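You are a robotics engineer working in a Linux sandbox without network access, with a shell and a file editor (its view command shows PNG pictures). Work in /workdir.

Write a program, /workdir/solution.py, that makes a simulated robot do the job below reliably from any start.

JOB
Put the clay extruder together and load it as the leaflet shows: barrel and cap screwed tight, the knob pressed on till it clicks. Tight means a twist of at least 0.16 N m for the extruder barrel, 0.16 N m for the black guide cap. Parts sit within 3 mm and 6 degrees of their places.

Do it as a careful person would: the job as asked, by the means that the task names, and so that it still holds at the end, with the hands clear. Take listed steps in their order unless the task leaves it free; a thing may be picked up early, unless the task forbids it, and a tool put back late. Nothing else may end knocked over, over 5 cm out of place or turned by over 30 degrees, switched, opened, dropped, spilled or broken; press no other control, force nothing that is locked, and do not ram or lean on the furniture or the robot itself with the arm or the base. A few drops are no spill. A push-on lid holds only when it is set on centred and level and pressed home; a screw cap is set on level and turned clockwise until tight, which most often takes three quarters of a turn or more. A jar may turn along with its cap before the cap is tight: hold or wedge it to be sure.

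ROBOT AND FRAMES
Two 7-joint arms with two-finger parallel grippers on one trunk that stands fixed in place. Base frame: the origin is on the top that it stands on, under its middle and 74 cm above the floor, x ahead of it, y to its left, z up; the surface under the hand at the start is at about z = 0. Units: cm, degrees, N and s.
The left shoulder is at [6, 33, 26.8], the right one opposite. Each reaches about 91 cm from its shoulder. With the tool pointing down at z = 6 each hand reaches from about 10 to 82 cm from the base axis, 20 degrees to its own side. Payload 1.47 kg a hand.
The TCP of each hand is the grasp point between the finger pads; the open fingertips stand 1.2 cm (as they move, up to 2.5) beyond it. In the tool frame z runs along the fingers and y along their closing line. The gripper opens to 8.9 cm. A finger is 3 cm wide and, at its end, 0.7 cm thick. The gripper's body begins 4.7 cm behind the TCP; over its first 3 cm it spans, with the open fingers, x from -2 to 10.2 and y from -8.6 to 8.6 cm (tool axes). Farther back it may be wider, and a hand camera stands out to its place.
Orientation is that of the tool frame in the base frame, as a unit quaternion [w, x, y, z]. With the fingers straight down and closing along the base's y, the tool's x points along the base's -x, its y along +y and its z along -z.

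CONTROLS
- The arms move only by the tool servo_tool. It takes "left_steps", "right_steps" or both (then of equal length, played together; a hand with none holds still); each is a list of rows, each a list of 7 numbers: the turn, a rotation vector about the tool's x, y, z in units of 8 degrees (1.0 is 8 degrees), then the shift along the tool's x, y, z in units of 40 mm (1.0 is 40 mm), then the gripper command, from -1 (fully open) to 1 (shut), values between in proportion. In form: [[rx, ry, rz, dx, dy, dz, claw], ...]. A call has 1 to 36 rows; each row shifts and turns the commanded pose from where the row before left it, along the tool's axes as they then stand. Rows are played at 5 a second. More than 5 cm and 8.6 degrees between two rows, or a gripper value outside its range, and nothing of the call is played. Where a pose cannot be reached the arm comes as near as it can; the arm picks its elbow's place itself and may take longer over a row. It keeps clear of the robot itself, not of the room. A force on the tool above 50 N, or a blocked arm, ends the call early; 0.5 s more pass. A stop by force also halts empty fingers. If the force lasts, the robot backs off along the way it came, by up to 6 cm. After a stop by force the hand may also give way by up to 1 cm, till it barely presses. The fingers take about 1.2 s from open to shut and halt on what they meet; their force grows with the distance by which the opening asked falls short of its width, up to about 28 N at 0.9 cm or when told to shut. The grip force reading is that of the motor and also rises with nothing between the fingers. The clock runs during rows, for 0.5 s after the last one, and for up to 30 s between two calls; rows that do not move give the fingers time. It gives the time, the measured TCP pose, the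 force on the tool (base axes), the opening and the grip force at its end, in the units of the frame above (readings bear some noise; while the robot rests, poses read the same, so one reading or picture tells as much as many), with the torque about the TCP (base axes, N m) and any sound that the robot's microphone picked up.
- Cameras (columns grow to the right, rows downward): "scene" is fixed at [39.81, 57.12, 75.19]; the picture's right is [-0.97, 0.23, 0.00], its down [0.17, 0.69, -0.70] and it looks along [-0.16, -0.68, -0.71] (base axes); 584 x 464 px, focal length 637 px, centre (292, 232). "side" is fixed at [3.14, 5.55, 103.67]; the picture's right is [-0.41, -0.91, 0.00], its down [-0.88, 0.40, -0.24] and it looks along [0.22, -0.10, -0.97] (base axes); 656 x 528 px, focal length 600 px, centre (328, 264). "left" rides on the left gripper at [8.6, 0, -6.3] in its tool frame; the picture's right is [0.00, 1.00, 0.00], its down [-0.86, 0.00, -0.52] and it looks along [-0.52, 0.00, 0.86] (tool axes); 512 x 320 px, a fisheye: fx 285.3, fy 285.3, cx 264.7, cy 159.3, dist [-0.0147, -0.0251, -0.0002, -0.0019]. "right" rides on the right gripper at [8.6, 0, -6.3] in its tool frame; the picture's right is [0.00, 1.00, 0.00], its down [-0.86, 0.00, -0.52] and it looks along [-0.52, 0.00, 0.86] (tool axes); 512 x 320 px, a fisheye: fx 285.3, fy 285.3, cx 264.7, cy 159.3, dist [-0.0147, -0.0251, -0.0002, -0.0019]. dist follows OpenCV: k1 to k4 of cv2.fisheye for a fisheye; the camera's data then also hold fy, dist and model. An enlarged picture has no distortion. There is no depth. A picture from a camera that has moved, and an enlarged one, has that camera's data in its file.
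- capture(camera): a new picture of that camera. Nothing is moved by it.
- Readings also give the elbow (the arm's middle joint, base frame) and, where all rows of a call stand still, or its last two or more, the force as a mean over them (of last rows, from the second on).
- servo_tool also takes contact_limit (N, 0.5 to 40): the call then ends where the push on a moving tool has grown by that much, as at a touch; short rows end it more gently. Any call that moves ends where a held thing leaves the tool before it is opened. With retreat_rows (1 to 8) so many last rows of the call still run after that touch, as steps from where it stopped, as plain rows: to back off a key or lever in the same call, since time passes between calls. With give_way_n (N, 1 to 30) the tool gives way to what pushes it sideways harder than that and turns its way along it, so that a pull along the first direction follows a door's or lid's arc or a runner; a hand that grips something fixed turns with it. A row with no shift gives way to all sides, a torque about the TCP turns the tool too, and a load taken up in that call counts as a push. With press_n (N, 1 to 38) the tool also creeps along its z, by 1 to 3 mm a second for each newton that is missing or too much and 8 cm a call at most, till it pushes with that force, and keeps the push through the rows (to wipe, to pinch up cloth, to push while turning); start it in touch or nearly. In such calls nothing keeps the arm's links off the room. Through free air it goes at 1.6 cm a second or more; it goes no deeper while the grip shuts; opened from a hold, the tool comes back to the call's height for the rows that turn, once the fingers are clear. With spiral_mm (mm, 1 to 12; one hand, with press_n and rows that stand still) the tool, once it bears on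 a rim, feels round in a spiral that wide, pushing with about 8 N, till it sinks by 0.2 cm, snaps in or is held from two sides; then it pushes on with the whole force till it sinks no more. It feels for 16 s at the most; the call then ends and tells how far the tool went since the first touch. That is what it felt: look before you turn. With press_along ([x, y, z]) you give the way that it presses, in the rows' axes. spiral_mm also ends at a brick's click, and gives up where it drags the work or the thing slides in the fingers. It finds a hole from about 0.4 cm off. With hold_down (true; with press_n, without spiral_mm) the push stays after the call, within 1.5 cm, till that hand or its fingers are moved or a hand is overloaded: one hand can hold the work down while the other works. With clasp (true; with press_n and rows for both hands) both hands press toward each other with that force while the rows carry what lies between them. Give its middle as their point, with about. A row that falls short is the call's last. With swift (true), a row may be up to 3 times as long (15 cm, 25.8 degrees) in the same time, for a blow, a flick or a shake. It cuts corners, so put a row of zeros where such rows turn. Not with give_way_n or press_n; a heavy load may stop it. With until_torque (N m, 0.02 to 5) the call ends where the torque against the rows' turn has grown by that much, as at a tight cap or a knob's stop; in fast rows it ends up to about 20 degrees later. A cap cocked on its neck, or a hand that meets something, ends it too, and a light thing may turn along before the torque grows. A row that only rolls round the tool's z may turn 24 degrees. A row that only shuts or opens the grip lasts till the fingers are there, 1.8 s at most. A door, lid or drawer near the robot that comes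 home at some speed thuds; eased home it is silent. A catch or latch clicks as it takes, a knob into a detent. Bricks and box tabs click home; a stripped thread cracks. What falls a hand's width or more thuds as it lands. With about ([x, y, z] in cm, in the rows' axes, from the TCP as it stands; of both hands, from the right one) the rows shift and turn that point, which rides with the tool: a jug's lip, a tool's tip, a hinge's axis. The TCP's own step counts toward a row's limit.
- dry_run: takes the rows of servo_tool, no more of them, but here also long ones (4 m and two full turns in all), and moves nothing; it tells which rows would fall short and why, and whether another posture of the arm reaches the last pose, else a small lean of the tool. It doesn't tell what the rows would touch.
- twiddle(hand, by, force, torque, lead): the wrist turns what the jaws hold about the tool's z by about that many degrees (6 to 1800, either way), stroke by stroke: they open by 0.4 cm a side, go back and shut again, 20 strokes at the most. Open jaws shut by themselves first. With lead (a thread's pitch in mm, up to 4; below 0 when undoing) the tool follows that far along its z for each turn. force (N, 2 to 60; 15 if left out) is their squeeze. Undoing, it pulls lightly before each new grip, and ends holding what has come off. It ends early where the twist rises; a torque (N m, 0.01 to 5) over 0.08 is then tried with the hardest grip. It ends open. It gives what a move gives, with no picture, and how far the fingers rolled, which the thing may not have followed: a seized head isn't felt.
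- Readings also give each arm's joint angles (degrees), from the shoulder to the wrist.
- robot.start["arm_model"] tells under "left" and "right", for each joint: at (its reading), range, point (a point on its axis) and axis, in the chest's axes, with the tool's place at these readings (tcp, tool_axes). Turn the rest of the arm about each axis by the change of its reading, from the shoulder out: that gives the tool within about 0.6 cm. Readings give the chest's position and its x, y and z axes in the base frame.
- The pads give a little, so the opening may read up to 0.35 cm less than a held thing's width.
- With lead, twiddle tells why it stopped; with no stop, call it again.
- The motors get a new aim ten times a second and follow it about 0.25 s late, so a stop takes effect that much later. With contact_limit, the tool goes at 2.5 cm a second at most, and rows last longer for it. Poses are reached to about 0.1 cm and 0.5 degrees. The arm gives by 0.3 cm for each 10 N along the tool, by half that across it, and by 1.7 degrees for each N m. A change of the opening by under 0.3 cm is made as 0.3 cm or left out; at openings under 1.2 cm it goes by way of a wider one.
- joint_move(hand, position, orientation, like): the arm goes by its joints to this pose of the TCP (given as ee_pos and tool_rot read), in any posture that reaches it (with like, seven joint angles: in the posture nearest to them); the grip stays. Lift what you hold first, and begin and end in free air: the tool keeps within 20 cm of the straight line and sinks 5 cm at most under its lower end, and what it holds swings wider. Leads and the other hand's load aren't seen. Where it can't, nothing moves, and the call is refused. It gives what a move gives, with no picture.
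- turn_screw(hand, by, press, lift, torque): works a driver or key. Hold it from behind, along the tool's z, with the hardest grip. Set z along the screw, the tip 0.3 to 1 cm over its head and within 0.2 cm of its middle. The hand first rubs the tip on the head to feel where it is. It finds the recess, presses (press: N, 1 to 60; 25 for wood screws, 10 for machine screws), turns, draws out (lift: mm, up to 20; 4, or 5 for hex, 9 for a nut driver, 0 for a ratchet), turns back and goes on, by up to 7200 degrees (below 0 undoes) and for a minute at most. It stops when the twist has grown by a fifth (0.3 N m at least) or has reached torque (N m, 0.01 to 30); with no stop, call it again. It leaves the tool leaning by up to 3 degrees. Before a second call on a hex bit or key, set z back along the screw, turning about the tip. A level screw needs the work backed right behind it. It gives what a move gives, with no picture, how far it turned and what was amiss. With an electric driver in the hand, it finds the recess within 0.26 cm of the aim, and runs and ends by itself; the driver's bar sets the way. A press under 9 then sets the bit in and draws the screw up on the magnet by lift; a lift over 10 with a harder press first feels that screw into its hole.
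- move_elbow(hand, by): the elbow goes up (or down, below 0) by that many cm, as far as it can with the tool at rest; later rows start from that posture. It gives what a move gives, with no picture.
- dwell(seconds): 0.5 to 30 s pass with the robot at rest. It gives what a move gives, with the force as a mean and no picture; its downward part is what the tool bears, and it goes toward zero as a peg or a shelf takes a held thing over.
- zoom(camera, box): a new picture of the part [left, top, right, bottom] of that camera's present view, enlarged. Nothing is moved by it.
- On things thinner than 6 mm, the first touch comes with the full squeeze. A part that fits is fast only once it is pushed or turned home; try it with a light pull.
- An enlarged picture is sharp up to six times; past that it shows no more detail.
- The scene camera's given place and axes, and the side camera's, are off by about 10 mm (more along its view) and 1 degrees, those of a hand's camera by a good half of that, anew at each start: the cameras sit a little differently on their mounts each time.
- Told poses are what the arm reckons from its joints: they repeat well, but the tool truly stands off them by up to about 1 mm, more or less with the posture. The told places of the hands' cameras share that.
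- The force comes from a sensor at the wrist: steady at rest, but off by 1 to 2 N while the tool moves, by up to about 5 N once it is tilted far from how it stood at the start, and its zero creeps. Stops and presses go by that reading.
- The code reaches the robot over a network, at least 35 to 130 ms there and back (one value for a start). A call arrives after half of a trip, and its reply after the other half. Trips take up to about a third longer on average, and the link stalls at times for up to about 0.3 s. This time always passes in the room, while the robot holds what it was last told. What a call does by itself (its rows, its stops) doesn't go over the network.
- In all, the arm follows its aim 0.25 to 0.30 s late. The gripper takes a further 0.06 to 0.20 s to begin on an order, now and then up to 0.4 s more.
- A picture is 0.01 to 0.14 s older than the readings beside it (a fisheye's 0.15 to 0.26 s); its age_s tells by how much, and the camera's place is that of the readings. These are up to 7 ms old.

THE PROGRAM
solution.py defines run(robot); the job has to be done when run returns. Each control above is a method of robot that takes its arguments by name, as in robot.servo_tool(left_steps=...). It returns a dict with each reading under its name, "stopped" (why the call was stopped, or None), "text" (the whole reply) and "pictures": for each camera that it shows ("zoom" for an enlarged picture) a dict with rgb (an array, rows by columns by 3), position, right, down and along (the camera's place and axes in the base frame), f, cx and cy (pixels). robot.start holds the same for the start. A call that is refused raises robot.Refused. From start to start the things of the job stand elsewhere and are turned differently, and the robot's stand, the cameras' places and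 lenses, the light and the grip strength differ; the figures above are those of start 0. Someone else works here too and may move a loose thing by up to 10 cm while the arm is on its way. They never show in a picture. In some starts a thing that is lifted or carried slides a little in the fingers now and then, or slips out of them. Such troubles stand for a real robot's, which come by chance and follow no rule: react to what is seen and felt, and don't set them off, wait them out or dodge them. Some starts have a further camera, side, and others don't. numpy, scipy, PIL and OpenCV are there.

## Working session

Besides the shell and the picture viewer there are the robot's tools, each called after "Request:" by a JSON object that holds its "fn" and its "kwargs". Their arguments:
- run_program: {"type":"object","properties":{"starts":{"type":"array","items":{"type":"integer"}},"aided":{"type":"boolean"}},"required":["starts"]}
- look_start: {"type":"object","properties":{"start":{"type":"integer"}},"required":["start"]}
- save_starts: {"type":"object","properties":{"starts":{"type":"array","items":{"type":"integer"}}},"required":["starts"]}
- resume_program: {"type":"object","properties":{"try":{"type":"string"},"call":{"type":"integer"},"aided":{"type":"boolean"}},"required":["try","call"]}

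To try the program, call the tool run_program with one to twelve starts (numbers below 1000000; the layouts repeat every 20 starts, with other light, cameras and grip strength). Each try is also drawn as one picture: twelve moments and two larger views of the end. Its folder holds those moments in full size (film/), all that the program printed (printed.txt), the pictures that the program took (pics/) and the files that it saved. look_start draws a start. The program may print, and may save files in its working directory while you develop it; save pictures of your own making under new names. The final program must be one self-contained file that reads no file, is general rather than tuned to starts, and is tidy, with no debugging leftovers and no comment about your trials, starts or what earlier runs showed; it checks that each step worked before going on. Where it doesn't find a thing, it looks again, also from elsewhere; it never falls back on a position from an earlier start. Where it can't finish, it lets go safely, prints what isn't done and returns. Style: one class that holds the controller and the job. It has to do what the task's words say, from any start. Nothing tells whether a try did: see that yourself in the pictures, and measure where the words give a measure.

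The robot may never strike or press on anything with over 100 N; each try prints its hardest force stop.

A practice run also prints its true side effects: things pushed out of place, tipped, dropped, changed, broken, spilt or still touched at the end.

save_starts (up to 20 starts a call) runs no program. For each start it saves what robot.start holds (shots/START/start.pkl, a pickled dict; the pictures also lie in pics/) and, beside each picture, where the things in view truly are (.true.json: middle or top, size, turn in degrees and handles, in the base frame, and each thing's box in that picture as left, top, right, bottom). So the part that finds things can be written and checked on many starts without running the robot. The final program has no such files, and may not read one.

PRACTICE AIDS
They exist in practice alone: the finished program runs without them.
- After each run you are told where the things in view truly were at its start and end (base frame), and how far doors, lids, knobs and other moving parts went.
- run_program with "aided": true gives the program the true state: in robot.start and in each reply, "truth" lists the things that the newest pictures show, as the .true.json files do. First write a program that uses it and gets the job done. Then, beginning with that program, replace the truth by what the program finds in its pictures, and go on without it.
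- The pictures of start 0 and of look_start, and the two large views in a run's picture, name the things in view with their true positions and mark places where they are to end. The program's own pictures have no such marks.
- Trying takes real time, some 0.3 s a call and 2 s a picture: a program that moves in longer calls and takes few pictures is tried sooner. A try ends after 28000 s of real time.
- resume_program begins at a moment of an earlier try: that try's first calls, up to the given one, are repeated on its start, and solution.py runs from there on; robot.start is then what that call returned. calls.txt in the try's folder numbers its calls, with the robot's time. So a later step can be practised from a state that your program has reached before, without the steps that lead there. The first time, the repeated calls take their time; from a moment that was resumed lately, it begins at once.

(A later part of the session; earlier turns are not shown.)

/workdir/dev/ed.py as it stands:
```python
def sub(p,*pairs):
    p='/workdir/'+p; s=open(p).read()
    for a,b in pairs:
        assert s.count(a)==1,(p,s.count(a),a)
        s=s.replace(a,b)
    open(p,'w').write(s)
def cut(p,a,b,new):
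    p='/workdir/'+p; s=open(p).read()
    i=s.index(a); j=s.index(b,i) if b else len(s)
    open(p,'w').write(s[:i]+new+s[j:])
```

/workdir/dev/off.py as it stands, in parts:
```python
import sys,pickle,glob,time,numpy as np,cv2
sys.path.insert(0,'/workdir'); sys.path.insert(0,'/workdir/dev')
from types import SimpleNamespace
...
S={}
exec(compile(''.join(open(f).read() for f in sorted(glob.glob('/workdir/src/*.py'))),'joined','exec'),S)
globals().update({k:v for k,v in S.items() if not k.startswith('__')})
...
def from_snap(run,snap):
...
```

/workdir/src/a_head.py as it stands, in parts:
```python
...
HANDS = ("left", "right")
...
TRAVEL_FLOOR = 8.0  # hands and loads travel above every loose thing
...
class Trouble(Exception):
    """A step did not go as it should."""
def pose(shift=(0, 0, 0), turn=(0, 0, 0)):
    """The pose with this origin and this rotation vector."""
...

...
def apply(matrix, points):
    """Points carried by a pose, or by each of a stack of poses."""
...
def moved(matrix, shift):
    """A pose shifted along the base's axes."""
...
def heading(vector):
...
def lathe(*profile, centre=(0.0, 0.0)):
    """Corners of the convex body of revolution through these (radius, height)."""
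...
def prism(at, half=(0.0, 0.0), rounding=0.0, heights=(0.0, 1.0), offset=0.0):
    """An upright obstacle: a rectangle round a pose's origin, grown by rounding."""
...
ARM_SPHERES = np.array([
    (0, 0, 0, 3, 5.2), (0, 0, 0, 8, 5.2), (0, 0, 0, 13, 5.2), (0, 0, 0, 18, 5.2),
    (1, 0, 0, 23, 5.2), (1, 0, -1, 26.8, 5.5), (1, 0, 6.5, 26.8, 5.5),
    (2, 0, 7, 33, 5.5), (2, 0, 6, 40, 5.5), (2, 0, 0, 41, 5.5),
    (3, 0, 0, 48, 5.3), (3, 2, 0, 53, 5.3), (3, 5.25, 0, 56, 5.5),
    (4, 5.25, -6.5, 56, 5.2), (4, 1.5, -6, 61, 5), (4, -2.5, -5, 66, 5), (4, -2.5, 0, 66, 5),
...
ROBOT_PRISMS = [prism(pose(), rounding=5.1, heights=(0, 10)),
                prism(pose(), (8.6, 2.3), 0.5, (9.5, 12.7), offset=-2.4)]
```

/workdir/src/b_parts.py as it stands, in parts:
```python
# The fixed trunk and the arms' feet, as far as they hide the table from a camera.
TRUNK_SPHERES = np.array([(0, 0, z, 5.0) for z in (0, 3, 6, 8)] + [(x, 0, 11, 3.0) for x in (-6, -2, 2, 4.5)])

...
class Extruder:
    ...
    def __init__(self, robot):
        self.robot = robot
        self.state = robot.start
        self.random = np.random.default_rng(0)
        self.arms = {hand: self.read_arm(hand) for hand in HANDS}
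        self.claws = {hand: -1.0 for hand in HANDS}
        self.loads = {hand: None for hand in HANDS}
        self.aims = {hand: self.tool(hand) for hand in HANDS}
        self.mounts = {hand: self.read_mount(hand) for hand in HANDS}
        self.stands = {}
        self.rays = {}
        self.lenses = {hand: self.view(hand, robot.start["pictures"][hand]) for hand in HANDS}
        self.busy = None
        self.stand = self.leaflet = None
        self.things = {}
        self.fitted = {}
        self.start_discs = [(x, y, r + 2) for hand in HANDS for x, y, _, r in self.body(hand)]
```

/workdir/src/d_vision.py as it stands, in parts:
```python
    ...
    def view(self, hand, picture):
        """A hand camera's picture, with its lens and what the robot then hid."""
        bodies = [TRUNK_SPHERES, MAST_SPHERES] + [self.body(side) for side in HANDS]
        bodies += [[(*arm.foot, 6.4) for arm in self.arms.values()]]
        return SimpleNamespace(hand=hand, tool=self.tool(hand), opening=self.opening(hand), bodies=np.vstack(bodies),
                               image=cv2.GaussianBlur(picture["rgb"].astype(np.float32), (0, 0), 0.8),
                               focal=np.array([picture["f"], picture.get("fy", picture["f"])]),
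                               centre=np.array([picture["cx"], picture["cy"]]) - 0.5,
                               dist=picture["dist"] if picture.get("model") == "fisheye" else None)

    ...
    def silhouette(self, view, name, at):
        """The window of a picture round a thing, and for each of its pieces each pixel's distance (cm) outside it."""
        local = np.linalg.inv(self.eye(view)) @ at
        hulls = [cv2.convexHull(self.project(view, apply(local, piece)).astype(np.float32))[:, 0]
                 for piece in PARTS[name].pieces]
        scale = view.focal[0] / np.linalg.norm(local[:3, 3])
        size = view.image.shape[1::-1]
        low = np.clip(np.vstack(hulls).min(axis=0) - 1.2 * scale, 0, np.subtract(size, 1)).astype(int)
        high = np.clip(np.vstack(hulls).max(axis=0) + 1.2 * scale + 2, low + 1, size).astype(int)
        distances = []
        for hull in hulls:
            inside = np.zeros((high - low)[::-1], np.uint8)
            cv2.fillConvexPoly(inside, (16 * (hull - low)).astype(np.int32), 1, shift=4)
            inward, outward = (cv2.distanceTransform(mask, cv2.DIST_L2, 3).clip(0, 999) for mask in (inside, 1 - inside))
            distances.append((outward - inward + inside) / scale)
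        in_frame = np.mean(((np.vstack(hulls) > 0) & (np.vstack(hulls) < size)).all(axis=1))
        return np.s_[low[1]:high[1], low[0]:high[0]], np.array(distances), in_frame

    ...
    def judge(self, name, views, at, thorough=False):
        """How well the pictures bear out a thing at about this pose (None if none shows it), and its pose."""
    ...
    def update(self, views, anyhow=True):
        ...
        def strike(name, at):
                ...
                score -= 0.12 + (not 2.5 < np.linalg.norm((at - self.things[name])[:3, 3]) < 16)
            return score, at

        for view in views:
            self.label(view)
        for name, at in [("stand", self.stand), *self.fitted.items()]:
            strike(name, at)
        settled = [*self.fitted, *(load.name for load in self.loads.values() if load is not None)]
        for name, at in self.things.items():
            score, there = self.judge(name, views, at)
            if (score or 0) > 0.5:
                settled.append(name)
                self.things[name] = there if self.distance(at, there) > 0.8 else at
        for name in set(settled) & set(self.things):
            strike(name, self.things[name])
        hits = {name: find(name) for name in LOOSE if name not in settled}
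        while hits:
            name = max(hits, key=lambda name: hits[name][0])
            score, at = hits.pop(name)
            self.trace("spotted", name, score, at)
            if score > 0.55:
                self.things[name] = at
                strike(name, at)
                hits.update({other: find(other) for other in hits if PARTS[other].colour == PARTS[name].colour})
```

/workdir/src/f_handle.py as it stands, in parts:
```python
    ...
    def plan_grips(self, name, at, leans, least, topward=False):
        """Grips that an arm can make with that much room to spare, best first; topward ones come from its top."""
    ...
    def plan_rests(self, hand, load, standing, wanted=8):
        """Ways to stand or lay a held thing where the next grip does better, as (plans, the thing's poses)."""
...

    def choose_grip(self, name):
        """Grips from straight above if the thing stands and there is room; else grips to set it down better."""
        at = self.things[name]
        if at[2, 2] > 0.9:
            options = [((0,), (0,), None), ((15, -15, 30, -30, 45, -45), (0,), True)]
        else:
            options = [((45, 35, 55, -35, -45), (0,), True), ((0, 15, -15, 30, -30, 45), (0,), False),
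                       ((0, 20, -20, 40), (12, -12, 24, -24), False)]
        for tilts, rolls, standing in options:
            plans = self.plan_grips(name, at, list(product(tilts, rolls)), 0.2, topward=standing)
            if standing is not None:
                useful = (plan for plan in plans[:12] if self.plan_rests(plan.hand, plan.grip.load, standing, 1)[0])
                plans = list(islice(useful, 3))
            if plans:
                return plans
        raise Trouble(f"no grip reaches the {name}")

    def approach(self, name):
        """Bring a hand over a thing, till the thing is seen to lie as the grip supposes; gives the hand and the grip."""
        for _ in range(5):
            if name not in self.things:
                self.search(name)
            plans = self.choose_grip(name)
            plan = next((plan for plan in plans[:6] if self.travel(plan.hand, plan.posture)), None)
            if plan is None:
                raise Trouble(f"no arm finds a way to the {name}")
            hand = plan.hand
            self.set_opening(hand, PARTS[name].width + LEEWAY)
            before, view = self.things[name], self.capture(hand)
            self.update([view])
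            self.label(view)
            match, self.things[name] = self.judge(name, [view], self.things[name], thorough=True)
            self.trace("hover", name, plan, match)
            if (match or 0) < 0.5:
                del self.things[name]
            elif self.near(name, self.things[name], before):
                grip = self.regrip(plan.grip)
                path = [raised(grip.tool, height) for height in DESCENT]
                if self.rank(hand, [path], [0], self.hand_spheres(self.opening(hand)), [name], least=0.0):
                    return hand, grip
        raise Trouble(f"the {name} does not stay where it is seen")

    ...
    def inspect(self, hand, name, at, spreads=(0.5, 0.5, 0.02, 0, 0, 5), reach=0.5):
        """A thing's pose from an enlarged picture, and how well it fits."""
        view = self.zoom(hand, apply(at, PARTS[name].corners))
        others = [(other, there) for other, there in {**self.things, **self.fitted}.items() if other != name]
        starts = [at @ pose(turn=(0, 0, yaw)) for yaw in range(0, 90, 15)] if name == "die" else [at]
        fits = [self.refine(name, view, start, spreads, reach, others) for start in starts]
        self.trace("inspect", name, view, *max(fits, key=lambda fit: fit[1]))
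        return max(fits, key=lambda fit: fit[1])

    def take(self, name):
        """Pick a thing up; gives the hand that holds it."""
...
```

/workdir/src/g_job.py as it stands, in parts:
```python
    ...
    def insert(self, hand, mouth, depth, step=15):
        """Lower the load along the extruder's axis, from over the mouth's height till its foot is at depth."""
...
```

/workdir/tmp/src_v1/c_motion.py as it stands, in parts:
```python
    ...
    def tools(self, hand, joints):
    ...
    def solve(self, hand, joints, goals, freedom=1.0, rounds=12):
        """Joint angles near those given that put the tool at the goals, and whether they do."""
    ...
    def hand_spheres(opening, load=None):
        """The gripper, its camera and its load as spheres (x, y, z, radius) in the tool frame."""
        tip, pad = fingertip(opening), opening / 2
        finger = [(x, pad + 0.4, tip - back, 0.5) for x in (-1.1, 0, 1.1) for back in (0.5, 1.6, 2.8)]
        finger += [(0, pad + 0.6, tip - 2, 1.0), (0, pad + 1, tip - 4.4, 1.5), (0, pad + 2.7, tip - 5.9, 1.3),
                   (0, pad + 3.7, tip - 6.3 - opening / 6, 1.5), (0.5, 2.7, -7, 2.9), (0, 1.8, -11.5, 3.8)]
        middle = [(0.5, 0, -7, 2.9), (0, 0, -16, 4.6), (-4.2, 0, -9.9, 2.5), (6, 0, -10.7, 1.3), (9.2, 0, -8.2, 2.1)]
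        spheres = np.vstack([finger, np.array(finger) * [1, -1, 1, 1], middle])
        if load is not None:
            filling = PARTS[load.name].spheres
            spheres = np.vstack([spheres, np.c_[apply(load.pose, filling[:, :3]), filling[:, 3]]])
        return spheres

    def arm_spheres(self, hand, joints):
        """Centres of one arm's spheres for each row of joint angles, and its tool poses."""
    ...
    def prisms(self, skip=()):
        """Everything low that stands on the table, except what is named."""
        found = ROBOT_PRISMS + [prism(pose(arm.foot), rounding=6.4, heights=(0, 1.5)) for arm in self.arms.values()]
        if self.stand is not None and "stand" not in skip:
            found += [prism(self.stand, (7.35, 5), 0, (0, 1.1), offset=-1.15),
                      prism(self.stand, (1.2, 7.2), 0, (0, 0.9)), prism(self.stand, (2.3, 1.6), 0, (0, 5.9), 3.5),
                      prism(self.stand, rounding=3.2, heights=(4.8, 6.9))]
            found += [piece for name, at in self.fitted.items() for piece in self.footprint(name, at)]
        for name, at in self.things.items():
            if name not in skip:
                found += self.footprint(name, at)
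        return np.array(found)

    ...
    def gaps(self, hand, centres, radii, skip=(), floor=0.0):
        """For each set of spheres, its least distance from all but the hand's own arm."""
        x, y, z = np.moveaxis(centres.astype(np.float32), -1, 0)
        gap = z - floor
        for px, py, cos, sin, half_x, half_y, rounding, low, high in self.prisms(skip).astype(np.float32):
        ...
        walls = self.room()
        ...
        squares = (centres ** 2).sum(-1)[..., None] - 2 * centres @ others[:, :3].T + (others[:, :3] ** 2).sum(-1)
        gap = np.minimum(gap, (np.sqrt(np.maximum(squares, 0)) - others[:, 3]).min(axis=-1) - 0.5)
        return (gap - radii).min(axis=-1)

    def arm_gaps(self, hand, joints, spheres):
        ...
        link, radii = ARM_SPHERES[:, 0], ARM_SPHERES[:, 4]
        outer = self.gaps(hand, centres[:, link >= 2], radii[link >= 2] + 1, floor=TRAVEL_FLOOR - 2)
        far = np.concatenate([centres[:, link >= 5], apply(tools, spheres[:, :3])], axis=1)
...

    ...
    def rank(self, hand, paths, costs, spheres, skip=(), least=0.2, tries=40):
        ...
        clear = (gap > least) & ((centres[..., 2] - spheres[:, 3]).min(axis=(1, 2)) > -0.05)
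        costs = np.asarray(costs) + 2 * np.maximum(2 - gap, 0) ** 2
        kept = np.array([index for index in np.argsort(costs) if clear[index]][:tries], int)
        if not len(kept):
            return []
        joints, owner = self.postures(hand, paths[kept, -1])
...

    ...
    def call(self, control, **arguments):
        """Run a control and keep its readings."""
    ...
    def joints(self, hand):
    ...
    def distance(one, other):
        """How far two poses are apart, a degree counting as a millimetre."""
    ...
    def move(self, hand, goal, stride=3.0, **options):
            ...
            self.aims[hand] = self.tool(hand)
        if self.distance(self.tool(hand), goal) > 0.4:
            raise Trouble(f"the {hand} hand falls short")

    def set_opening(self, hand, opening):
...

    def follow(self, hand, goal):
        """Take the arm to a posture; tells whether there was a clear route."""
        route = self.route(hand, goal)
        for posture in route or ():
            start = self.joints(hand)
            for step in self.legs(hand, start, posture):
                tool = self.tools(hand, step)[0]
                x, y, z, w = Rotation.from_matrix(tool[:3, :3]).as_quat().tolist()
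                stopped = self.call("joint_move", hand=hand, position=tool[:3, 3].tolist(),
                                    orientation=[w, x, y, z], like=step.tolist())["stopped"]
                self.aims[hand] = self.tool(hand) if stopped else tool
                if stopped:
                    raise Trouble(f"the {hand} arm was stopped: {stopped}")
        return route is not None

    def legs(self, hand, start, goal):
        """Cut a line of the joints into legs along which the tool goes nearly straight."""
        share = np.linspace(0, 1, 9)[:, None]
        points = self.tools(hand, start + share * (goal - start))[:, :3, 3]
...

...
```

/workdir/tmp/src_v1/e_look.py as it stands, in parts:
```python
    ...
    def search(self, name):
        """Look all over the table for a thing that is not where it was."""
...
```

```bash
cd /workdir && cat > tmp/t7.py <<'EOF'
import sys,re; sys.path.insert(0,'tmp')
from t2 import *
e=from_snap('026_start55','end'); h='left'; hs=e.hand_spheres(6)
for name,yaw,z,tilt,goals,j0,text in pickle.load(open(glob.glob('runs/026*/guard.pkl')[0],'rb')):
    m=re.search(r'\(row (\d+): ([^;]*); short by ([\d.]+) cm',text)
    if not m: print(name,yaw,z,tilt,text[:60]); continue
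    k=int(m[1])-1; way=(goals[1]-goals[0])[:3,3]/0.8; G=moved(goals[k],-way*float(m[3]))
    if k==0: print(name,yaw,z,tilt,'first',m[2]); continue
    C=apply(G,hs[:,:3]); c=e.arms['right' if name=='other' else 'left'].foot if name!='mast' else np.zeros(3)
    j,_=e.solve(h,[j0],np.array([G]),rounds=25); A=e.arm_spheres(h,j)[0][0][ARM_SPHERES[:,0]>=5]; AR=ARM_SPHERES[ARM_SPHERES[:,0]>=5,4]
    rad=np.hypot(*(C-c)[:,:2].T)-hs[:,3]; i=rad.argmin(); ra=(np.hypot(*(A-c)[:,:2].T)-AR)
    print(f"{name} y{yaw} z{z} t{tilt} tcp {np.hypot(*(G[:3,3]-c)[:2]):.1f} | min {rad[i]:.1f} {hs[i,:3]} z{C[i,2]:.0f} | cam {rad[-1]:.1f} back {rad[-3]:.1f} wrist {rad[-4]:.1f} arm {ra.min():.1f} {m[2][-14:]}")
EOF
python3 tmp/t7.py
```

```text
other y0 z3 t0 tcp 16.8 | min 6.6 [ 9.2  0.  -8.2] z11 | cam 6.6 back 18.3 wrist 12.2 arm 12.2 e robot's body
other y0 z14 t0 tcp 15.8 | min 5.7 [ 9.2  0.  -8.2] z22 | cam 5.7 back 17.3 wrist 11.2 arm 11.2  the other arm
other y0 z3 t30 tcp 12.2 | min 6.6 [ 9.2  0.  -8.2] z15 | cam 6.6 back 18.0 wrist 15.3 arm 16.7 e robot's body
other y0 z3 t-30 tcp 22.7 | min 10.0 [ 9.2  0.  -8.2] z6 | cam 10.0 back 19.0 wrist 10.8 arm 8.3  the other arm
other y45 z3 t0 tcp 16.8 | min 7.2 [ 9.2  0.  -8.2] z11 | cam 7.2 back 18.2 wrist 12.2 arm 12.2 e robot's body
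other y45 z14 t0 tcp 15.5 | min 6.1 [ 9.2  0.  -8.2] z22 | cam 6.1 back 16.9 wrist 10.9 arm 10.9  the other arm
other y45 z3 t30 tcp 12.3 | min 6.9 [ 9.2  0.  -8.2] z15 | cam 6.9 back 17.9 wrist 15.2 arm 17.0 e robot's body
other y45 z3 t-30 tcp 22.2 | min 10.3 [ 9.2  0.  -8.2] z6 | cam 10.3 back 18.5 wrist 10.7 arm 6.2  the other arm
other y90 z3 t0 tcp 15.2 | min 7.7 [ 0.    6.7  -5.22] z8 | cam 12.7 back 14.6 wrist 10.6 arm 10.6 e robot's body
other y90 z14 t0 tcp 13.9 | min 6.4 [ 0.    6.7  -5.22] z19 | cam 11.7 back 13.3 wrist 9.3 arm 9.3  the other arm
other y90 z3 t30 tcp 12.6 | min 7.1 [ 0.    6.7  -5.22] z8 | cam 9.8 back 15.0 wrist 12.5 arm 14.8 e robot's body
other 90 3 -30 first the arm is stretched
other y135 z3 t0 tcp 15.2 | min 8.1 [ 0.    6.7  -5.22] z8 | cam 18.7 back 11.5 wrist 10.6 arm 10.6 e robot's body
other y135 z14 t0 tcp 13.6 | min 6.6 [ 0.    6.7  -5.22] z19 | cam 17.3 back 9.9 wrist 9.0 arm 9.0  the other arm
other y135 z3 t30 tcp 16.7 | min 8.0 [ 0.    6.7  -5.22] z8 | cam 16.6 back 12.7 wrist 10.6 arm 11.1 e robot's body
other 135 3 -30 first the arm is stretched
other y180 z3 t0 tcp 12.8 | min 6.5 [-4.2  0.  -9.9] z13 | cam 19.6 back 6.5 wrist 8.2 arm 8.2 e robot's body
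other y180 z14 t0 tcp 12.1 | min 5.8 [-4.2  0.  -9.9] z24 | cam 18.9 back 5.8 wrist 7.5 arm 7.5  the other arm
other y180 z3 t30 tcp 22.7 | min 10.8 [  0.   0. -16.] z17 | cam 24.3 back 12.4 wrist 10.8 arm 8.3  the other arm
other y180 z3 t-30 tcp 10.6 | min 7.7 [-1.1   3.4   1.58] z2 | cam 20.2 back 9.4 wrist 13.7 arm 15.1 e robot's body
other y225 z3 t0 tcp 12.8 | min 6.7 [-4.2  0.  -9.9] z13 | cam 19.4 back 6.7 wrist 8.2 arm 8.2 e robot's body
other y225 z14 t0 tcp 12.4 | min 6.3 [-4.2  0.  -9.9] z24 | cam 19.0 back 6.3 wrist 7.8 arm 7.8  the other arm
other y225 z3 t30 tcp 22.3 | min 10.8 [  0.   0. -16.] z17 | cam 23.8 back 12.5 wrist 10.8 arm 6.3  the other arm
other y225 z3 t-30 tcp 10.6 | min 7.4 [-1.1  -3.4   1.58] z2 | cam 20.0 back 9.3 wrist 13.6 arm 15.8 e robot's body
other y270 z3 t0 tcp 15.2 | min 7.7 [ 0.   -6.7  -5.22] z8 | cam 18.2 back 11.8 wrist 10.6 arm 9.7 e robot's body
other y270 z14 t0 tcp 13.9 | min 6.4 [ 0.   -6.7  -5.22] z19 | cam 17.0 back 10.6 wrist 9.3 arm 9.1  the other arm
other 270 3 30 first the arm is stretched
other y270 z3 t-30 tcp 12.6 | min 7.1 [ 0.   -6.7  -5.22] z8 | cam 18.1 back 10.6 wrist 12.5 arm 14.6 e robot's body
other y315 z3 t0 tcp 15.3 | min 8.2 [ 0.   -6.7  -5.22] z8 | cam 12.0 back 15.0 wrist 10.7 arm 10.7 e robot's body
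other y315 z14 t0 tcp 13.7 | min 6.6 [ 0.   -6.7  -5.22] z19 | cam 10.8 back 13.4 wrist 9.1 arm 9.1  the other arm
other 315 3 30 first the arm is stretched
other y315 z3 t-30 tcp 16.8 | min 8.1 [ 0.   -6.7  -5.22] z8 | cam 13.9 back 13.8 wrist 10.7 arm 11.1 e robot's body
own y0 z3 t0 tcp 17.4 | min 7.5 [ 9.2  0.  -8.2] z11 | cam 7.5 back 18.8 wrist 12.8 arm 2.1  the shoulder)
own y0 z14 t0 tcp 15.9 | min 6.1 [ 9.2  0.  -8.2] z22 | cam 6.1 back 17.3 wrist 11.3 arm 3.4 e robot's body
own y0 z3 t30 tcp 12.2 | min 6.7 [ 9.2  0.  -8.2] z15 | cam 6.7 back 17.9 wrist 15.2 arm 8.8 e robot's body
own y0 z3 t-30 tcp 22.3 | min 10.0 [ 9.2  0.  -8.2] z6 | cam 10.0 back 18.6 wrist 10.6 arm -0.8 e robot's body
own y45 z3 t0 tcp 17.4 | min 10.0 [ 0.    6.7  -5.22] z8 | cam 14.2 back 16.9 wrist 12.8 arm -2.7  the shoulder)
own y45 z14 t0 tcp 14.0 | min 6.7 [ 0.    6.7  -5.22] z19 | cam 11.4 back 13.6 wrist 9.4 arm 0.2 e robot's body
own y45 z3 t30 tcp 13.2 | min 7.9 [ 0.    6.7  -5.22] z8 | cam 10.2 back 15.8 wrist 13.3 arm 4.4 e robot's body
own y45 z3 t-30 tcp 18.0 | min 9.3 [ 0.    6.7  -5.22] z8 | cam 15.3 back 15.0 wrist 12.1 arm 2.2  the shoulder)
own y90 z3 t0 tcp 17.4 | min 10.0 [ 0.    6.7  -5.22] z8 | cam 20.5 back 13.8 wrist 12.8 arm -2.7  the shoulder)
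own y90 z14 t0 tcp 13.8 | min 6.5 [ 0.    6.7  -5.22] z19 | cam 17.2 back 10.3 wrist 9.2 arm 0.3 e robot's body
own y90 z3 t30 tcp 18.0 | min 9.3 [ 0.    6.7  -5.22] z8 | cam 17.7 back 14.2 wrist 12.1 arm 2.2  the shoulder)
own y90 z3 t-30 tcp 12.5 | min 7.4 [ 0.    6.7  -5.22] z8 | cam 18.3 back 10.6 wrist 12.6 arm 3.7 e robot's body
own y135 z3 t0 tcp 17.9 | min 11.6 [-4.2  0.  -9.9] z13 | cam 24.5 back 11.6 wrist 13.3 arm -1.9 e robot's body
own y135 z14 t0 tcp 13.1 | min 6.9 [-4.2  0.  -9.9] z24 | cam 19.8 back 6.9 wrist 8.5 arm 0.7 e robot's body
own y135 z3 t30 tcp 22.7 | min 11.0 [  0.   0. -16.] z17 | cam 24.2 back 12.6 wrist 11.0 arm 0.4 e robot's body
own y135 z3 t-30 tcp 10.3 | min 7.3 [-1.1   3.4   1.58] z2 | cam 19.8 back 9.0 wrist 13.4 arm 4.9 e robot's body
own y180 z3 t0 tcp 18.0 | min 11.7 [-4.2  0.  -9.9] z13 | cam 24.6 back 11.7 wrist 13.4 arm -1.7 e robot's body
own y180 z14 t0 tcp 12.8 | min 6.6 [-4.2  0.  -9.9] z24 | cam 19.5 back 6.6 wrist 8.2 arm 0.8 e robot's body
own y180 z3 t30 tcp 22.3 | min 10.6 [  0.   0. -16.] z17 | cam 23.8 back 12.2 wrist 10.6 arm -0.1 e robot's body
own y180 z3 t-30 tcp 10.8 | min 7.8 [-1.1  -3.4   1.58] z2 | cam 20.3 back 9.5 wrist 13.8 arm 5.4 e robot's body
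own y225 z3 t0 tcp 17.4 | min 10.0 [ 0.   -6.7  -5.22] z8 | cam 20.5 back 13.8 wrist 12.8 arm -2.7  the shoulder)
own y225 z14 t0 tcp 13.9 | min 6.6 [ 0.   -6.7  -5.22] z19 | cam 17.3 back 10.4 wrist 9.3 arm 0.2 e robot's body
own y225 z3 t30 tcp 18.0 | min 9.3 [ 0.   -6.7  -5.22] z8 | cam 17.7 back 14.2 wrist 12.1 arm 2.2  the shoulder)
own y225 z3 t-30 tcp 13.2 | min 7.9 [ 0.   -6.7  -5.22] z8 | cam 18.9 back 11.3 wrist 13.3 arm 4.3 e robot's body
own y270 z3 t0 tcp 17.4 | min 10.0 [ 0.   -6.7  -5.22] z8 | cam 14.2 back 16.9 wrist 12.8 arm -2.7  the shoulder)
own y270 z14 t0 tcp 13.8 | min 6.5 [ 0.   -6.7  -5.22] z19 | cam 11.2 back 13.4 wrist 9.2 arm 0.1 e robot's body
own y270 z3 t30 tcp 12.5 | min 7.4 [ 0.   -6.7  -5.22] z8 | cam 9.5 back 15.2 wrist 12.6 arm 3.8 e robot's body
own y270 z3 t-30 tcp 18.3 | min 9.6 [ 0.   -6.7  -5.22] z8 | cam 15.5 back 15.3 wrist 12.3 arm 2.3 e robot's body
own y315 z3 t0 tcp 20.3 | min 10.2 [ 9.2  0.  -8.2] z11 | cam 10.2 back 21.7 wrist 15.7 arm 3.4  the shoulder)
own y315 z14 t0 tcp 15.9 | min 6.1 [ 9.2  0.  -8.2] z22 | cam 6.1 back 17.3 wrist 11.3 arm -1.5 e robot's body
own y315 z3 t30 tcp 12.3 | min 6.7 [ 9.2  0.  -8.2] z15 | cam 6.7 back 18.0 wrist 15.3 arm 8.8 e robot's body
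own 315 3 -30 first the arm would meet the robot's body
mast y0 z3 t0 tcp 12.4 | min 1.1 [ 9.2  0.  -8.2] z11 | cam 1.1 back 14.1 wrist 7.8 arm 6.7 e robot's body
mast y0 z14 t0 tcp 9.5 | min -1.8 [ 9.2  0.  -8.2] z22 | cam -1.8 back 11.2 wrist 4.9 arm 4.5 e robot's body
mast y0 z3 t30 tcp 6.2 | min 0.2 [ 9.2  0.  -8.2] z15 | cam 0.2 back 12.3 wrist 9.6 arm 7.8 e robot's body
mast y0 z3 t-30 tcp 18.8 | min 4.6 [ 9.2  0.  -8.2] z6 | cam 4.6 back 15.0 wrist 6.2 arm 3.2 e robot's body
mast y45 z3 t0 tcp 8.9 | min 3.9 [ 0.5  2.7 -7. ] z10 | cam 4.8 back 9.7 wrist 4.3 arm 4.3 e robot's body
mast y45 z14 t0 tcp 4.5 | min -0.3 [  0.    1.8 -11.5] z26 | cam 4.7 back 5.5 wrist -0.1 arm -0.1 e robot's body
mast y45 z3 t30 tcp 9.1 | min 4.8 [ 9.2  0.  -8.2] z15 | cam 4.8 back 13.8 wrist 11.2 arm 8.4 e robot's body
mast y45 z3 t-30 tcp 11.1 | min 2.6 [  0.    1.8 -11.5] z13 | cam 6.8 back 7.7 wrist 3.3 arm -0.8 e robot's body
mast y90 z3 t0 tcp 11.1 | min 2.9 [ 0.    6.7  -5.22] z8 | cam 12.3 back 9.4 wrist 6.5 arm 5.9 e robot's body
mast y90 z14 t0 tcp 7.3 | min -0.9 [ 0.    6.7  -5.22] z19 | cam 9.6 back 5.9 wrist 2.7 arm 2.7 e robot's body
mast y90 z3 t30 tcp 10.4 | min 3.0 [ 0.    6.7  -5.22] z8 | cam 9.0 back 11.0 wrist 8.5 arm 10.6 e robot's body
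mast y90 z3 t-30 tcp 10.3 | min 2.9 [ 0.    6.7  -5.22] z8 | cam 13.8 back 7.9 wrist 8.4 arm 5.5 e robot's body
mast y135 z3 t0 tcp 9.0 | min 4.0 [  0.    1.8 -11.5] z14 | cam 14.7 back 4.2 wrist 4.4 arm 4.4 e robot's body
mast y135 z14 t0 tcp 4.6 | min -0.2 [  0.    1.8 -11.5] z26 | cam 10.8 back 0.9 wrist 0.0 arm 0.0 e robot's body
mast y135 z3 t30 tcp 10.7 | min 2.2 [  0.    1.8 -11.5] z13 | cam 11.6 back 5.1 wrist 3.0 arm 3.7 e robot's body
mast y135 z3 t-30 tcp 9.2 | min 5.2 [-1.1   3.4   1.58] z2 | cam 17.6 back 7.7 wrist 11.3 arm 9.3 e robot's body
mast y180 z3 t0 tcp 7.2 | min 0.5 [-4.2  0.  -9.9] z13 | cam 14.3 back 0.5 wrist 2.6 arm 2.6 e robot's body
mast y180 z14 t0 tcp 4.4 | min -2.3 [-4.2  0.  -9.9] z24 | cam 11.5 back -2.3 wrist -0.2 arm -0.2 e robot's body
mast y180 z3 t30 tcp 14.7 | min 2.1 [  0.   0. -16.] z17 | cam 16.5 back 3.6 wrist 2.1 arm -0.9 e robot's body
mast y180 z3 t-30 tcp 6.4 | min 5.2 [-4.2  0.  -9.9] z14 | cam 16.4 back 5.2 wrist 9.8 arm 8.0 e robot's body
mast y225 z3 t0 tcp 9.1 | min 4.1 [  0.   -1.8 -11.5] z14 | cam 14.8 back 4.3 wrist 4.5 arm 4.5 e robot's body
mast y225 z14 t0 tcp 4.6 | min -0.2 [  0.   -1.8 -11.5] z26 | cam 10.8 back 0.9 wrist 0.0 arm 0.0 e robot's body
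mast y225 z3 t30 tcp 10.7 | min 2.2 [  0.   -1.8 -11.5] z13 | cam 11.6 back 5.1 wrist 3.0 arm -1.1 e robot's body
mast y225 z3 t-30 tcp 9.3 | min 5.3 [-1.1  -3.4   1.58] z2 | cam 17.7 back 7.8 wrist 11.4 arm 8.5 e robot's body
mast y270 z3 t0 tcp 11.1 | min 2.9 [ 0.   -6.7  -5.22] z8 | cam 12.3 back 9.4 wrist 6.5 arm 5.9 e robot's body
mast y270 z14 t0 tcp 7.2 | min -1.0 [ 0.   -6.7  -5.22] z19 | cam 9.6 back 5.8 wrist 2.6 arm 2.6 e robot's body
mast y270 z3 t30 tcp 10.4 | min 3.0 [ 0.   -6.7  -5.22] z8 | cam 9.0 back 11.0 wrist 8.5 arm 5.7 e robot's body
mast y270 z3 t-30 tcp 10.3 | min 2.9 [ 0.   -6.7  -5.22] z8 | cam 13.8 back 7.9 wrist 8.4 arm 10.5 e robot's body
mast y315 z3 t0 tcp 9.0 | min 4.0 [ 0.5 -2.7 -7. ] z10 | cam 4.9 back 9.8 wrist 4.4 arm 4.4 e robot's body
mast y315 z14 t0 tcp 4.5 | min -0.3 [  0.   -1.8 -11.5] z26 | cam 4.7 back 5.5 wrist -0.1 arm -0.1 e robot's body
mast y315 z3 t30 tcp 9.8 | min 5.5 [ 9.2  0.  -8.2] z15 | cam 5.5 back 14.5 wrist 11.9 arm 12.2  the shoulder)
mast y315 z3 t-30 tcp 11.0 | min 2.5 [  0.   -1.8 -11.5] z13 | cam 6.8 back 7.6 wrist 3.2 arm 3.8 e robot's body
```

```bash
cd /workdir && python3 - <<'EOF'
import sys; sys.path.insert(0,'/workdir/dev')
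from ed import *
sub('src/c_motion.py',
("(9.2, 0, -8.2, 2.1)]","(9.2, 0, -8.2, 2.5)]"),
('''        found = ROBOT_PRISMS + [prism(pose(arm.foot), rounding=6.4, heights=(0, 1.5)) for arm in self.arms.values()]
''','''        found = list(ROBOT_PRISMS)
        if "feet" not in skip:  # the berth that the robot keeps round its arms' feet
            found += [prism(pose(arm.foot), rounding=radius, heights=(0, top))
                      for arm in self.arms.values() for radius, top in ((7.5, 15.5), (6.3, 30))]
'''),
("others[:, 3]).min(axis=-1) - 0.5)","others[:, 3]).min(axis=-1) - 1.0)"),
("radii[link >= 2] + 1, floor=TRAVEL_FLOOR - 2)","radii[link >= 2] + 1, [\"feet\"], TRAVEL_FLOOR - 2)"),
('''        costs = np.asarray(costs) + 2 * np.maximum(2 - gap, 0) ** 2
''','''        costs = np.asarray(costs) + 2 * np.maximum(2 - gap, 0) ** 2
        for balked in self.balked[hand]:
            costs += 8 * (np.linalg.norm((paths - balked) * [4, 4, 4, 1], axis=(2, 3)).min(axis=1) < 3.5)
'''),
('''        if self.distance(self.tool(hand), goal) > 0.4:
''','''        if self.distance(self.tool(hand), goal) > 0.4:
            self.balked[hand].append(goal)
'''),
('''        self.busy = None
        self.stand''','''        self.busy = None
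        self.balked = {hand: [] for hand in HANDS}
        self.stand'''))
cut('src/c_motion.py','    def follow(','    def legs(',
'''    def follow(self, hand, goal):
        """Take the arm to a posture; tells whether there was a clear route that the robot would take."""
        route = self.route(hand, goal)
        for posture in route or ():
            for step in self.legs(hand, self.joints(hand), posture):
                tool = self.tools(hand, step)[0]
                x, y, z, w = Rotation.from_matrix(tool[:3, :3]).as_quat().tolist()
                try:
                    stopped = self.call("joint_move", hand=hand, position=tool[:3, 3].tolist(),
                                        orientation=[w, x, y, z], like=step.tolist())["stopped"]
                except Trouble:
                    return False
                self.aims[hand] = self.tool(hand) if stopped else tool
                if stopped:
                    raise Trouble(f"the {hand} arm was stopped: {stopped}")
        return route is not None

''')
sub('src/b_parts.py',
('''# The fixed trunk and the arms' feet, as far as they hide the table from a camera.
''','''# The fixed trunk and the flange of an arm's foot, as far as they hide the table from a camera.
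FLANGE_SPHERES = np.insert(lathe((5.2, 0.5))[::3], 3, 1.1, axis=1)
'''))
sub('src/d_vision.py',
("        bodies += [[(*arm.foot, 6.4) for arm in self.arms.values()]]\n","        bodies += [FLANGE_SPHERES + (*arm.foot, 0) for arm in self.arms.values()]\n"),
('''        distances = []
        for hull in hulls:''','''        distances, framed = [], 0
        for hull in hulls:'''),
('''        in_frame = np.mean(((np.vstack(hulls) > 0) & (np.vstack(hulls) < size)).all(axis=1))
''','''            framed += int(inside.sum())
        in_frame = min(framed / (sum(map(cv2.contourArea, hulls)) + 1), 1)
'''),
('''        for name, at in self.things.items():
            score, there = self.judge(name, views, at)
            if (score or 0) > 0.5:
                settled.append(name)
                self.things[name] = there if self.distance(at, there) > 0.8 else at
        for name in set(settled) & set(self.things):
            strike(name, self.things[name])
''','''        verdicts = {name: self.judge(name, views, at) for name, at in self.things.items() if name not in settled}
        for name, (score, at) in verdicts.items():
            if score is None or score > 0.5:
                strike(name, at)
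            if score is not None and score > 0.5:
                settled.append(name)
                self.things[name] = at if self.distance(at, self.things[name]) > 0.8 else self.things[name]
'''))
cut('src/f_handle.py','    def choose_grip(','    def approach(',
'''    def choose_grip(self, name):
        """Grips from straight above if the thing stands and there is room; else grips to set it down better."""
        at = self.things[name]
        if at[2, 2] > 0.9:
            options = [((0,), (0,), None), ((15, -15, 30, -30, 45, -45), (0,), True)]
        else:
            options = [((45, 35, 55, -35, -45), (0,), True), ((0, 15, -15, 30, -30, 45), (0,), False),
                       ((0, 20, -20, 40), (12, -12, 24, -24), False)]
        chosen = []
        for detour, (tilts, rolls, standing) in enumerate(options):
            plans = self.plan_grips(name, at, list(product(tilts, rolls)), 0.2, topward=standing)[:12]
            useful = (plan for plan in plans if standing is None or self.plan_rests(plan.hand, plan.grip.load, standing, 1)[0])
            chosen += [(plan.cost + 5 * detour, plan) for plan in islice(useful, 3)]
            if any(cost < 9 + 5 * detour for cost, _ in chosen):
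                break
        if not chosen:
            raise Trouble(f"no grip reaches the {name}")
        return [plan for _, plan in sorted(chosen, key=lambda choice: choice[0])]

''')
sub('src/f_handle.py',
("            if (match or 0) < 0.5:\n","            if match is not None and match < 0.5:\n"),
('''        others = [(other, there) for other, there in {**self.things, **self.fitted}.items() if other != name]
''','''        others = [(other, there) for other, there in {"stand": self.stand, **self.things, **self.fitted}.items()
                  if other != name]
'''))
EOF
cat > tmp/t8.py <<'EOF'
import sys; sys.path.insert(0,'tmp')
from t2 import *
for run,snap,name in (('025_start51','die','die'),('025_start56','die','die'),('025_start50','knob','knob'),('025_start55','barrel2','barrel'),('025_start49','knob','knob'),('025_start53','plunger','plunger'),('024_start40','barrel','barrel')):
    e=from_snap(run,snap) if run>'025' else None
    if e is None: continue
    e.balked={h:[] for h in HANDS}; t=time.time()
    try: print(run,[(p.hand,round(p.cost,1),p.grip.lean,round(heading(p.grip.tool[:,1])-90)) for p in e.choose_grip(name)],round(time.time()-t,1))
    except Trouble as x: print(run,x)
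EOF
python3 tmp/t8.py; grep -h "inspect barrel" runs/025*/trace.txt | awk '{print $6}' | sort | tr '\n' ' '
```

```text
025_start51 [('left', np.float64(5.3), (-45, 0), -240), ('left', np.float64(5.9), (-45, 0), -225), ('right', np.float64(6.7), (-45, 0), -225)] 1.8
025_start56 [('left', np.float64(4.9), (-45, 0), -240), ('left', np.float64(5.2), (-45, 0), -255), ('left', np.float64(6.5), (-45, 0), -225)] 1.4
025_start50 [('left', np.float64(9.9), (0, 0), 60), ('left', np.float64(10.3), (0, 0), 75), ('left', np.float64(11.4), (0, 0), -135), ('left', np.float64(11.8), (0, 0), -210), ('left', np.float64(13.3), (0, 0), -180), ('left', np.float64(15.1), (0, 0), -120)] 0.1
025_start55 [('right', np.float64(3.1), (-35, 0), -139), ('left', np.float64(8.4), (45, 0), 41), ('left', np.float64(9.6), (-45, 0), -139)] 1.9
025_start49 [('left', np.float64(2.0), (15, 0), 30), ('left', np.float64(2.3), (30, 0), 15), ('left', np.float64(2.8), (30, 0), 0)] 2.3
025_start53 [('right', np.float64(4.3), (0, 0), 15), ('right', np.float64(4.8), (0, 0), -120), ('right', np.float64(4.9), (0, 0), -135), ('right', np.float64(5.1), (0, 0), -150), ('right', np.float64(5.4), (0, 0), -165), ('right', np.float64(5.4), (0, 0), 0), ('right', np.float64(5.6), (0, 0), -15), ('right', np.float64(5.7), (0, 0), -60), ('right', np.float64(6.4), (0, 0), -45), ('right', np.float64(6.9), (0, 0), -180), ('right', np.float64(7.0), (0, 0), -195), ('right', np.float64(7.3), (0, 0), -30), ('right', np.float64(8.1), (0, 0), 30), ('right', np.float64(8.2), (0, 0), -240), ('right', np.float64(8.3), (0, 0), -225), ('right', np.float64(8.6), (0, 0), -210)] 0.3
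0.17 0.23 0.26 0.26 0.27 0.30 0.31 0.32 0.32 0.33 0.33 0.33 0.35 0.35 0.36 0.37 0.39 0.42 0.45 0.46 0.47 0.48 0.48 0.49 0.49 0.50 0.50 0.50 0.52 0.53 0.53 0.53 0.56 0.58 0.59 0.59 0.64 0.65 Traceback (most recent call last):
  File "<stdin>", line 3, in <module>
  File "/workdir/dev/ed.py", line 4, in sub
    assert s.count(a)==1,(p,s.count(a),a)
           ^^^^^^^^^^^^^
AssertionError: ('/workdir/src/c_motion.py', 0, '        self.busy = None\n        self.stand')
```

```bash
cd /workdir && cat >> dev/ed.py <<'EOF'
import glob
def _file(a):
    f=[p for p in glob.glob('/workdir/src/*.py') if a in open(p).read()]
    assert len(f)==1,(f,a)
    return f[0][9:]
def S(a,b): sub(_file(a),(a,b))
def C(a,b,new): cut(_file(a),a,b,new)
EOF
python3 - <<'EOF'
import sys; sys.path.insert(0,'/workdir/dev')
from ed import *
S("(9.2, 0, -8.2, 2.1)]","(9.2, 0, -8.2, 2.5)]")
S('''        found = ROBOT_PRISMS + [prism(pose(arm.foot), rounding=6.4, heights=(0, 1.5)) for arm in self.arms.values()]
''','''        found = list(ROBOT_PRISMS)
        if "feet" not in skip:  # the berth that the robot keeps round its arms' feet
            found += [prism(pose(arm.foot), rounding=radius, heights=(0, top))
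                      for arm in self.arms.values() for radius, top in ((7.5, 15.5), (6.3, 30))]
''')
S("others[:, 3]).min(axis=-1) - 0.5)","others[:, 3]).min(axis=-1) - 1.0)")
S("radii[link >= 2] + 1, floor=TRAVEL_FLOOR - 2)","radii[link >= 2] + 1, [\"feet\"], TRAVEL_FLOOR - 2)")
S('''        costs = np.asarray(costs) + 2 * np.maximum(2 - gap, 0) ** 2
''','''        costs = np.asarray(costs) + 2 * np.maximum(2 - gap, 0) ** 2
        for balked in self.balked[hand]:
            costs += 8 * (np.linalg.norm((paths - balked) * [4, 4, 4, 1], axis=(2, 3)).min(axis=1) < 3.5)
''')
S('''        if self.distance(self.tool(hand), goal) > 0.4:
''','''        if self.distance(self.tool(hand), goal) > 0.4:
            self.balked[hand].append(goal)
''')
S('''        self.busy = None
        self.stand''','''        self.busy = None
        self.balked = {hand: [] for hand in HANDS}
        self.stand''')
C('    def follow(','    def legs(',
'''    def follow(self, hand, goal):
        """Take the arm to a posture; tells whether there was a clear route that the robot would take."""
        route = self.route(hand, goal)
        for posture in route or ():
            for step in self.legs(hand, self.joints(hand), posture):
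                tool = self.tools(hand, step)[0]
                x, y, z, w = Rotation.from_matrix(tool[:3, :3]).as_quat().tolist()
                try:
                    stopped = self.call("joint_move", hand=hand, position=tool[:3, 3].tolist(),
                                        orientation=[w, x, y, z], like=step.tolist())["stopped"]
                except Trouble:
                    return False
                self.aims[hand] = self.tool(hand) if stopped else tool
                if stopped:
                    raise Trouble(f"the {hand} arm was stopped: {stopped}")
        return route is not None

''')
S('''# The fixed trunk and the arms' feet, as far as they hide the table from a camera.
''','''# The fixed trunk and the flange of an arm's foot, as far as they hide the table from a camera.
FLANGE_SPHERES = np.insert(lathe((5.2, 0.5))[::3], 3, 1.1, axis=1)
''')
S("        bodies += [[(*arm.foot, 6.4) for arm in self.arms.values()]]\n","        bodies += [FLANGE_SPHERES + (*arm.foot, 0) for arm in self.arms.values()]\n")
S('''        distances = []
        for hull in hulls:''','''        distances, framed = [], 0
        for hull in hulls:''')
S('''        in_frame = np.mean(((np.vstack(hulls) > 0) & (np.vstack(hulls) < size)).all(axis=1))
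''','''            framed += int(inside.sum())
        in_frame = min(framed / (sum(map(cv2.contourArea, hulls)) + 1), 1)
''')
S('''        for name, at in self.things.items():
            score, there = self.judge(name, views, at)
            if (score or 0) > 0.5:
                settled.append(name)
                self.things[name] = there if self.distance(at, there) > 0.8 else at
        for name in set(settled) & set(self.things):
            strike(name, self.things[name])
''','''        verdicts = {name: self.judge(name, views, at) for name, at in self.things.items() if name not in settled}
        for name, (score, at) in verdicts.items():
            if score is None or score > 0.5:
                strike(name, at)
            if score is not None and score > 0.5:
                settled.append(name)
                self.things[name] = at if self.distance(at, self.things[name]) > 0.8 else self.things[name]
''')
C('    def choose_grip(','    def approach(',
'''    def choose_grip(self, name):
        """Grips from straight above if the thing stands and there is room; else grips to set it down better."""
        at = self.things[name]
        if at[2, 2] > 0.9:
            options = [((0,), (0,), None), ((15, -15, 30, -30, 45, -45), (0,), True)]
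        else:
            options = [((45, 35, 55, -35, -45), (0,), True), ((0, 15, -15, 30, -30, 45), (0,), False),
                       ((0, 20, -20, 40), (12, -12, 24, -24), False)]
        chosen = []
        for detour, (tilts, rolls, standing) in enumerate(options):
            plans = self.plan_grips(name, at, list(product(tilts, rolls)), 0.2, topward=standing)[:12]
            useful = (plan for plan in plans if standing is None or self.plan_rests(plan.hand, plan.grip.load, standing, 1)[0])
            chosen += [(plan.cost + 5 * detour, plan) for plan in islice(useful, 3)]
            if any(cost < 9 + 5 * detour for cost, _ in chosen):
                break
        if not chosen:
            raise Trouble(f"no grip reaches the {name}")
        return [plan for _, plan in sorted(chosen, key=lambda choice: choice[0])]

''')
S("            if (match or 0) < 0.5:\n","            if match is not None and match < 0.5:\n")
S('''        others = [(other, there) for other, there in {**self.things, **self.fitted}.items() if other != name]
''','''        others = [(other, there) for other, there in {"stand": self.stand, **self.things, **self.fitted}.items()
                  if other != name]
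''')
EOF
sed -i 's/round(p.cost,1)/round(float(p.cost),1)/' tmp/t8.py; python3 tmp/t8.py; grep "inspect barrel q 0.[12]" runs/025*/trace.txt | cut -c1-130
```

```text
025_start51 [('left', 9.1, (-45, 0), -240), ('right', 10.4, (-45, 0), -240), ('left', 11.6, (-45, 0), -225)] 1.5
025_start56 [('left', 8.0, (-45, 0), -240), ('left', 10.5, (-45, 0), -255), ('right', 10.9, (-45, 0), -240)] 1.6
025_start50 [('left', 2.9, (45, 0), 0), ('left', 3.0, (45, 0), 15), ('left', 3.4, (45, 0), 45)] 2.1
025_start55 [('left', 12.0, (45, 0), 41), ('left', 12.9, (-45, 0), -139), ('left', 12.0, (45, 0), 41)] 1.4
025_start49 [('left', 3.0, (30, 0), 15), ('left', 3.8, (45, 0), 45), ('left', 4.0, (-30, 0), -150)] 2.5
025_start53 [('right', 4.3, (0, 0), 15), ('right', 5.0, (0, 0), -135), ('right', 5.1, (0, 0), -150)] 0.2
runs/025_start50/trace.txt:[130 226s] inspect barrel q 0.17 err [-1.13  0.63  0.  ] true z 2.5 tilt 95 yaw -27.0 vs 154
runs/025_start55/trace.txt:[137 239s] inspect barrel q 0.23 err [-0.27 -0.12  0.  ] true z 2.5 tilt 95 yaw 41.0 vs -139
runs/025_start55/trace.txt:[146 256s] inspect barrel q 0.26 err [-0.23 -0.13  0.01] true z 2.5 tilt 95 yaw 41.0 vs -139
runs/025_start55/trace.txt:[158 277s] inspect barrel q 0.26 err [-0.24 -0.14  0.01] true z 2.5 tilt 95 yaw 41.0 vs -140
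runs/025_start55/trace.txt:[182 319s] inspect barrel q 0.27 err [-0.19 -0.08  0.01] true z 2.5 tilt 95 yaw 41.0 vs -139
```

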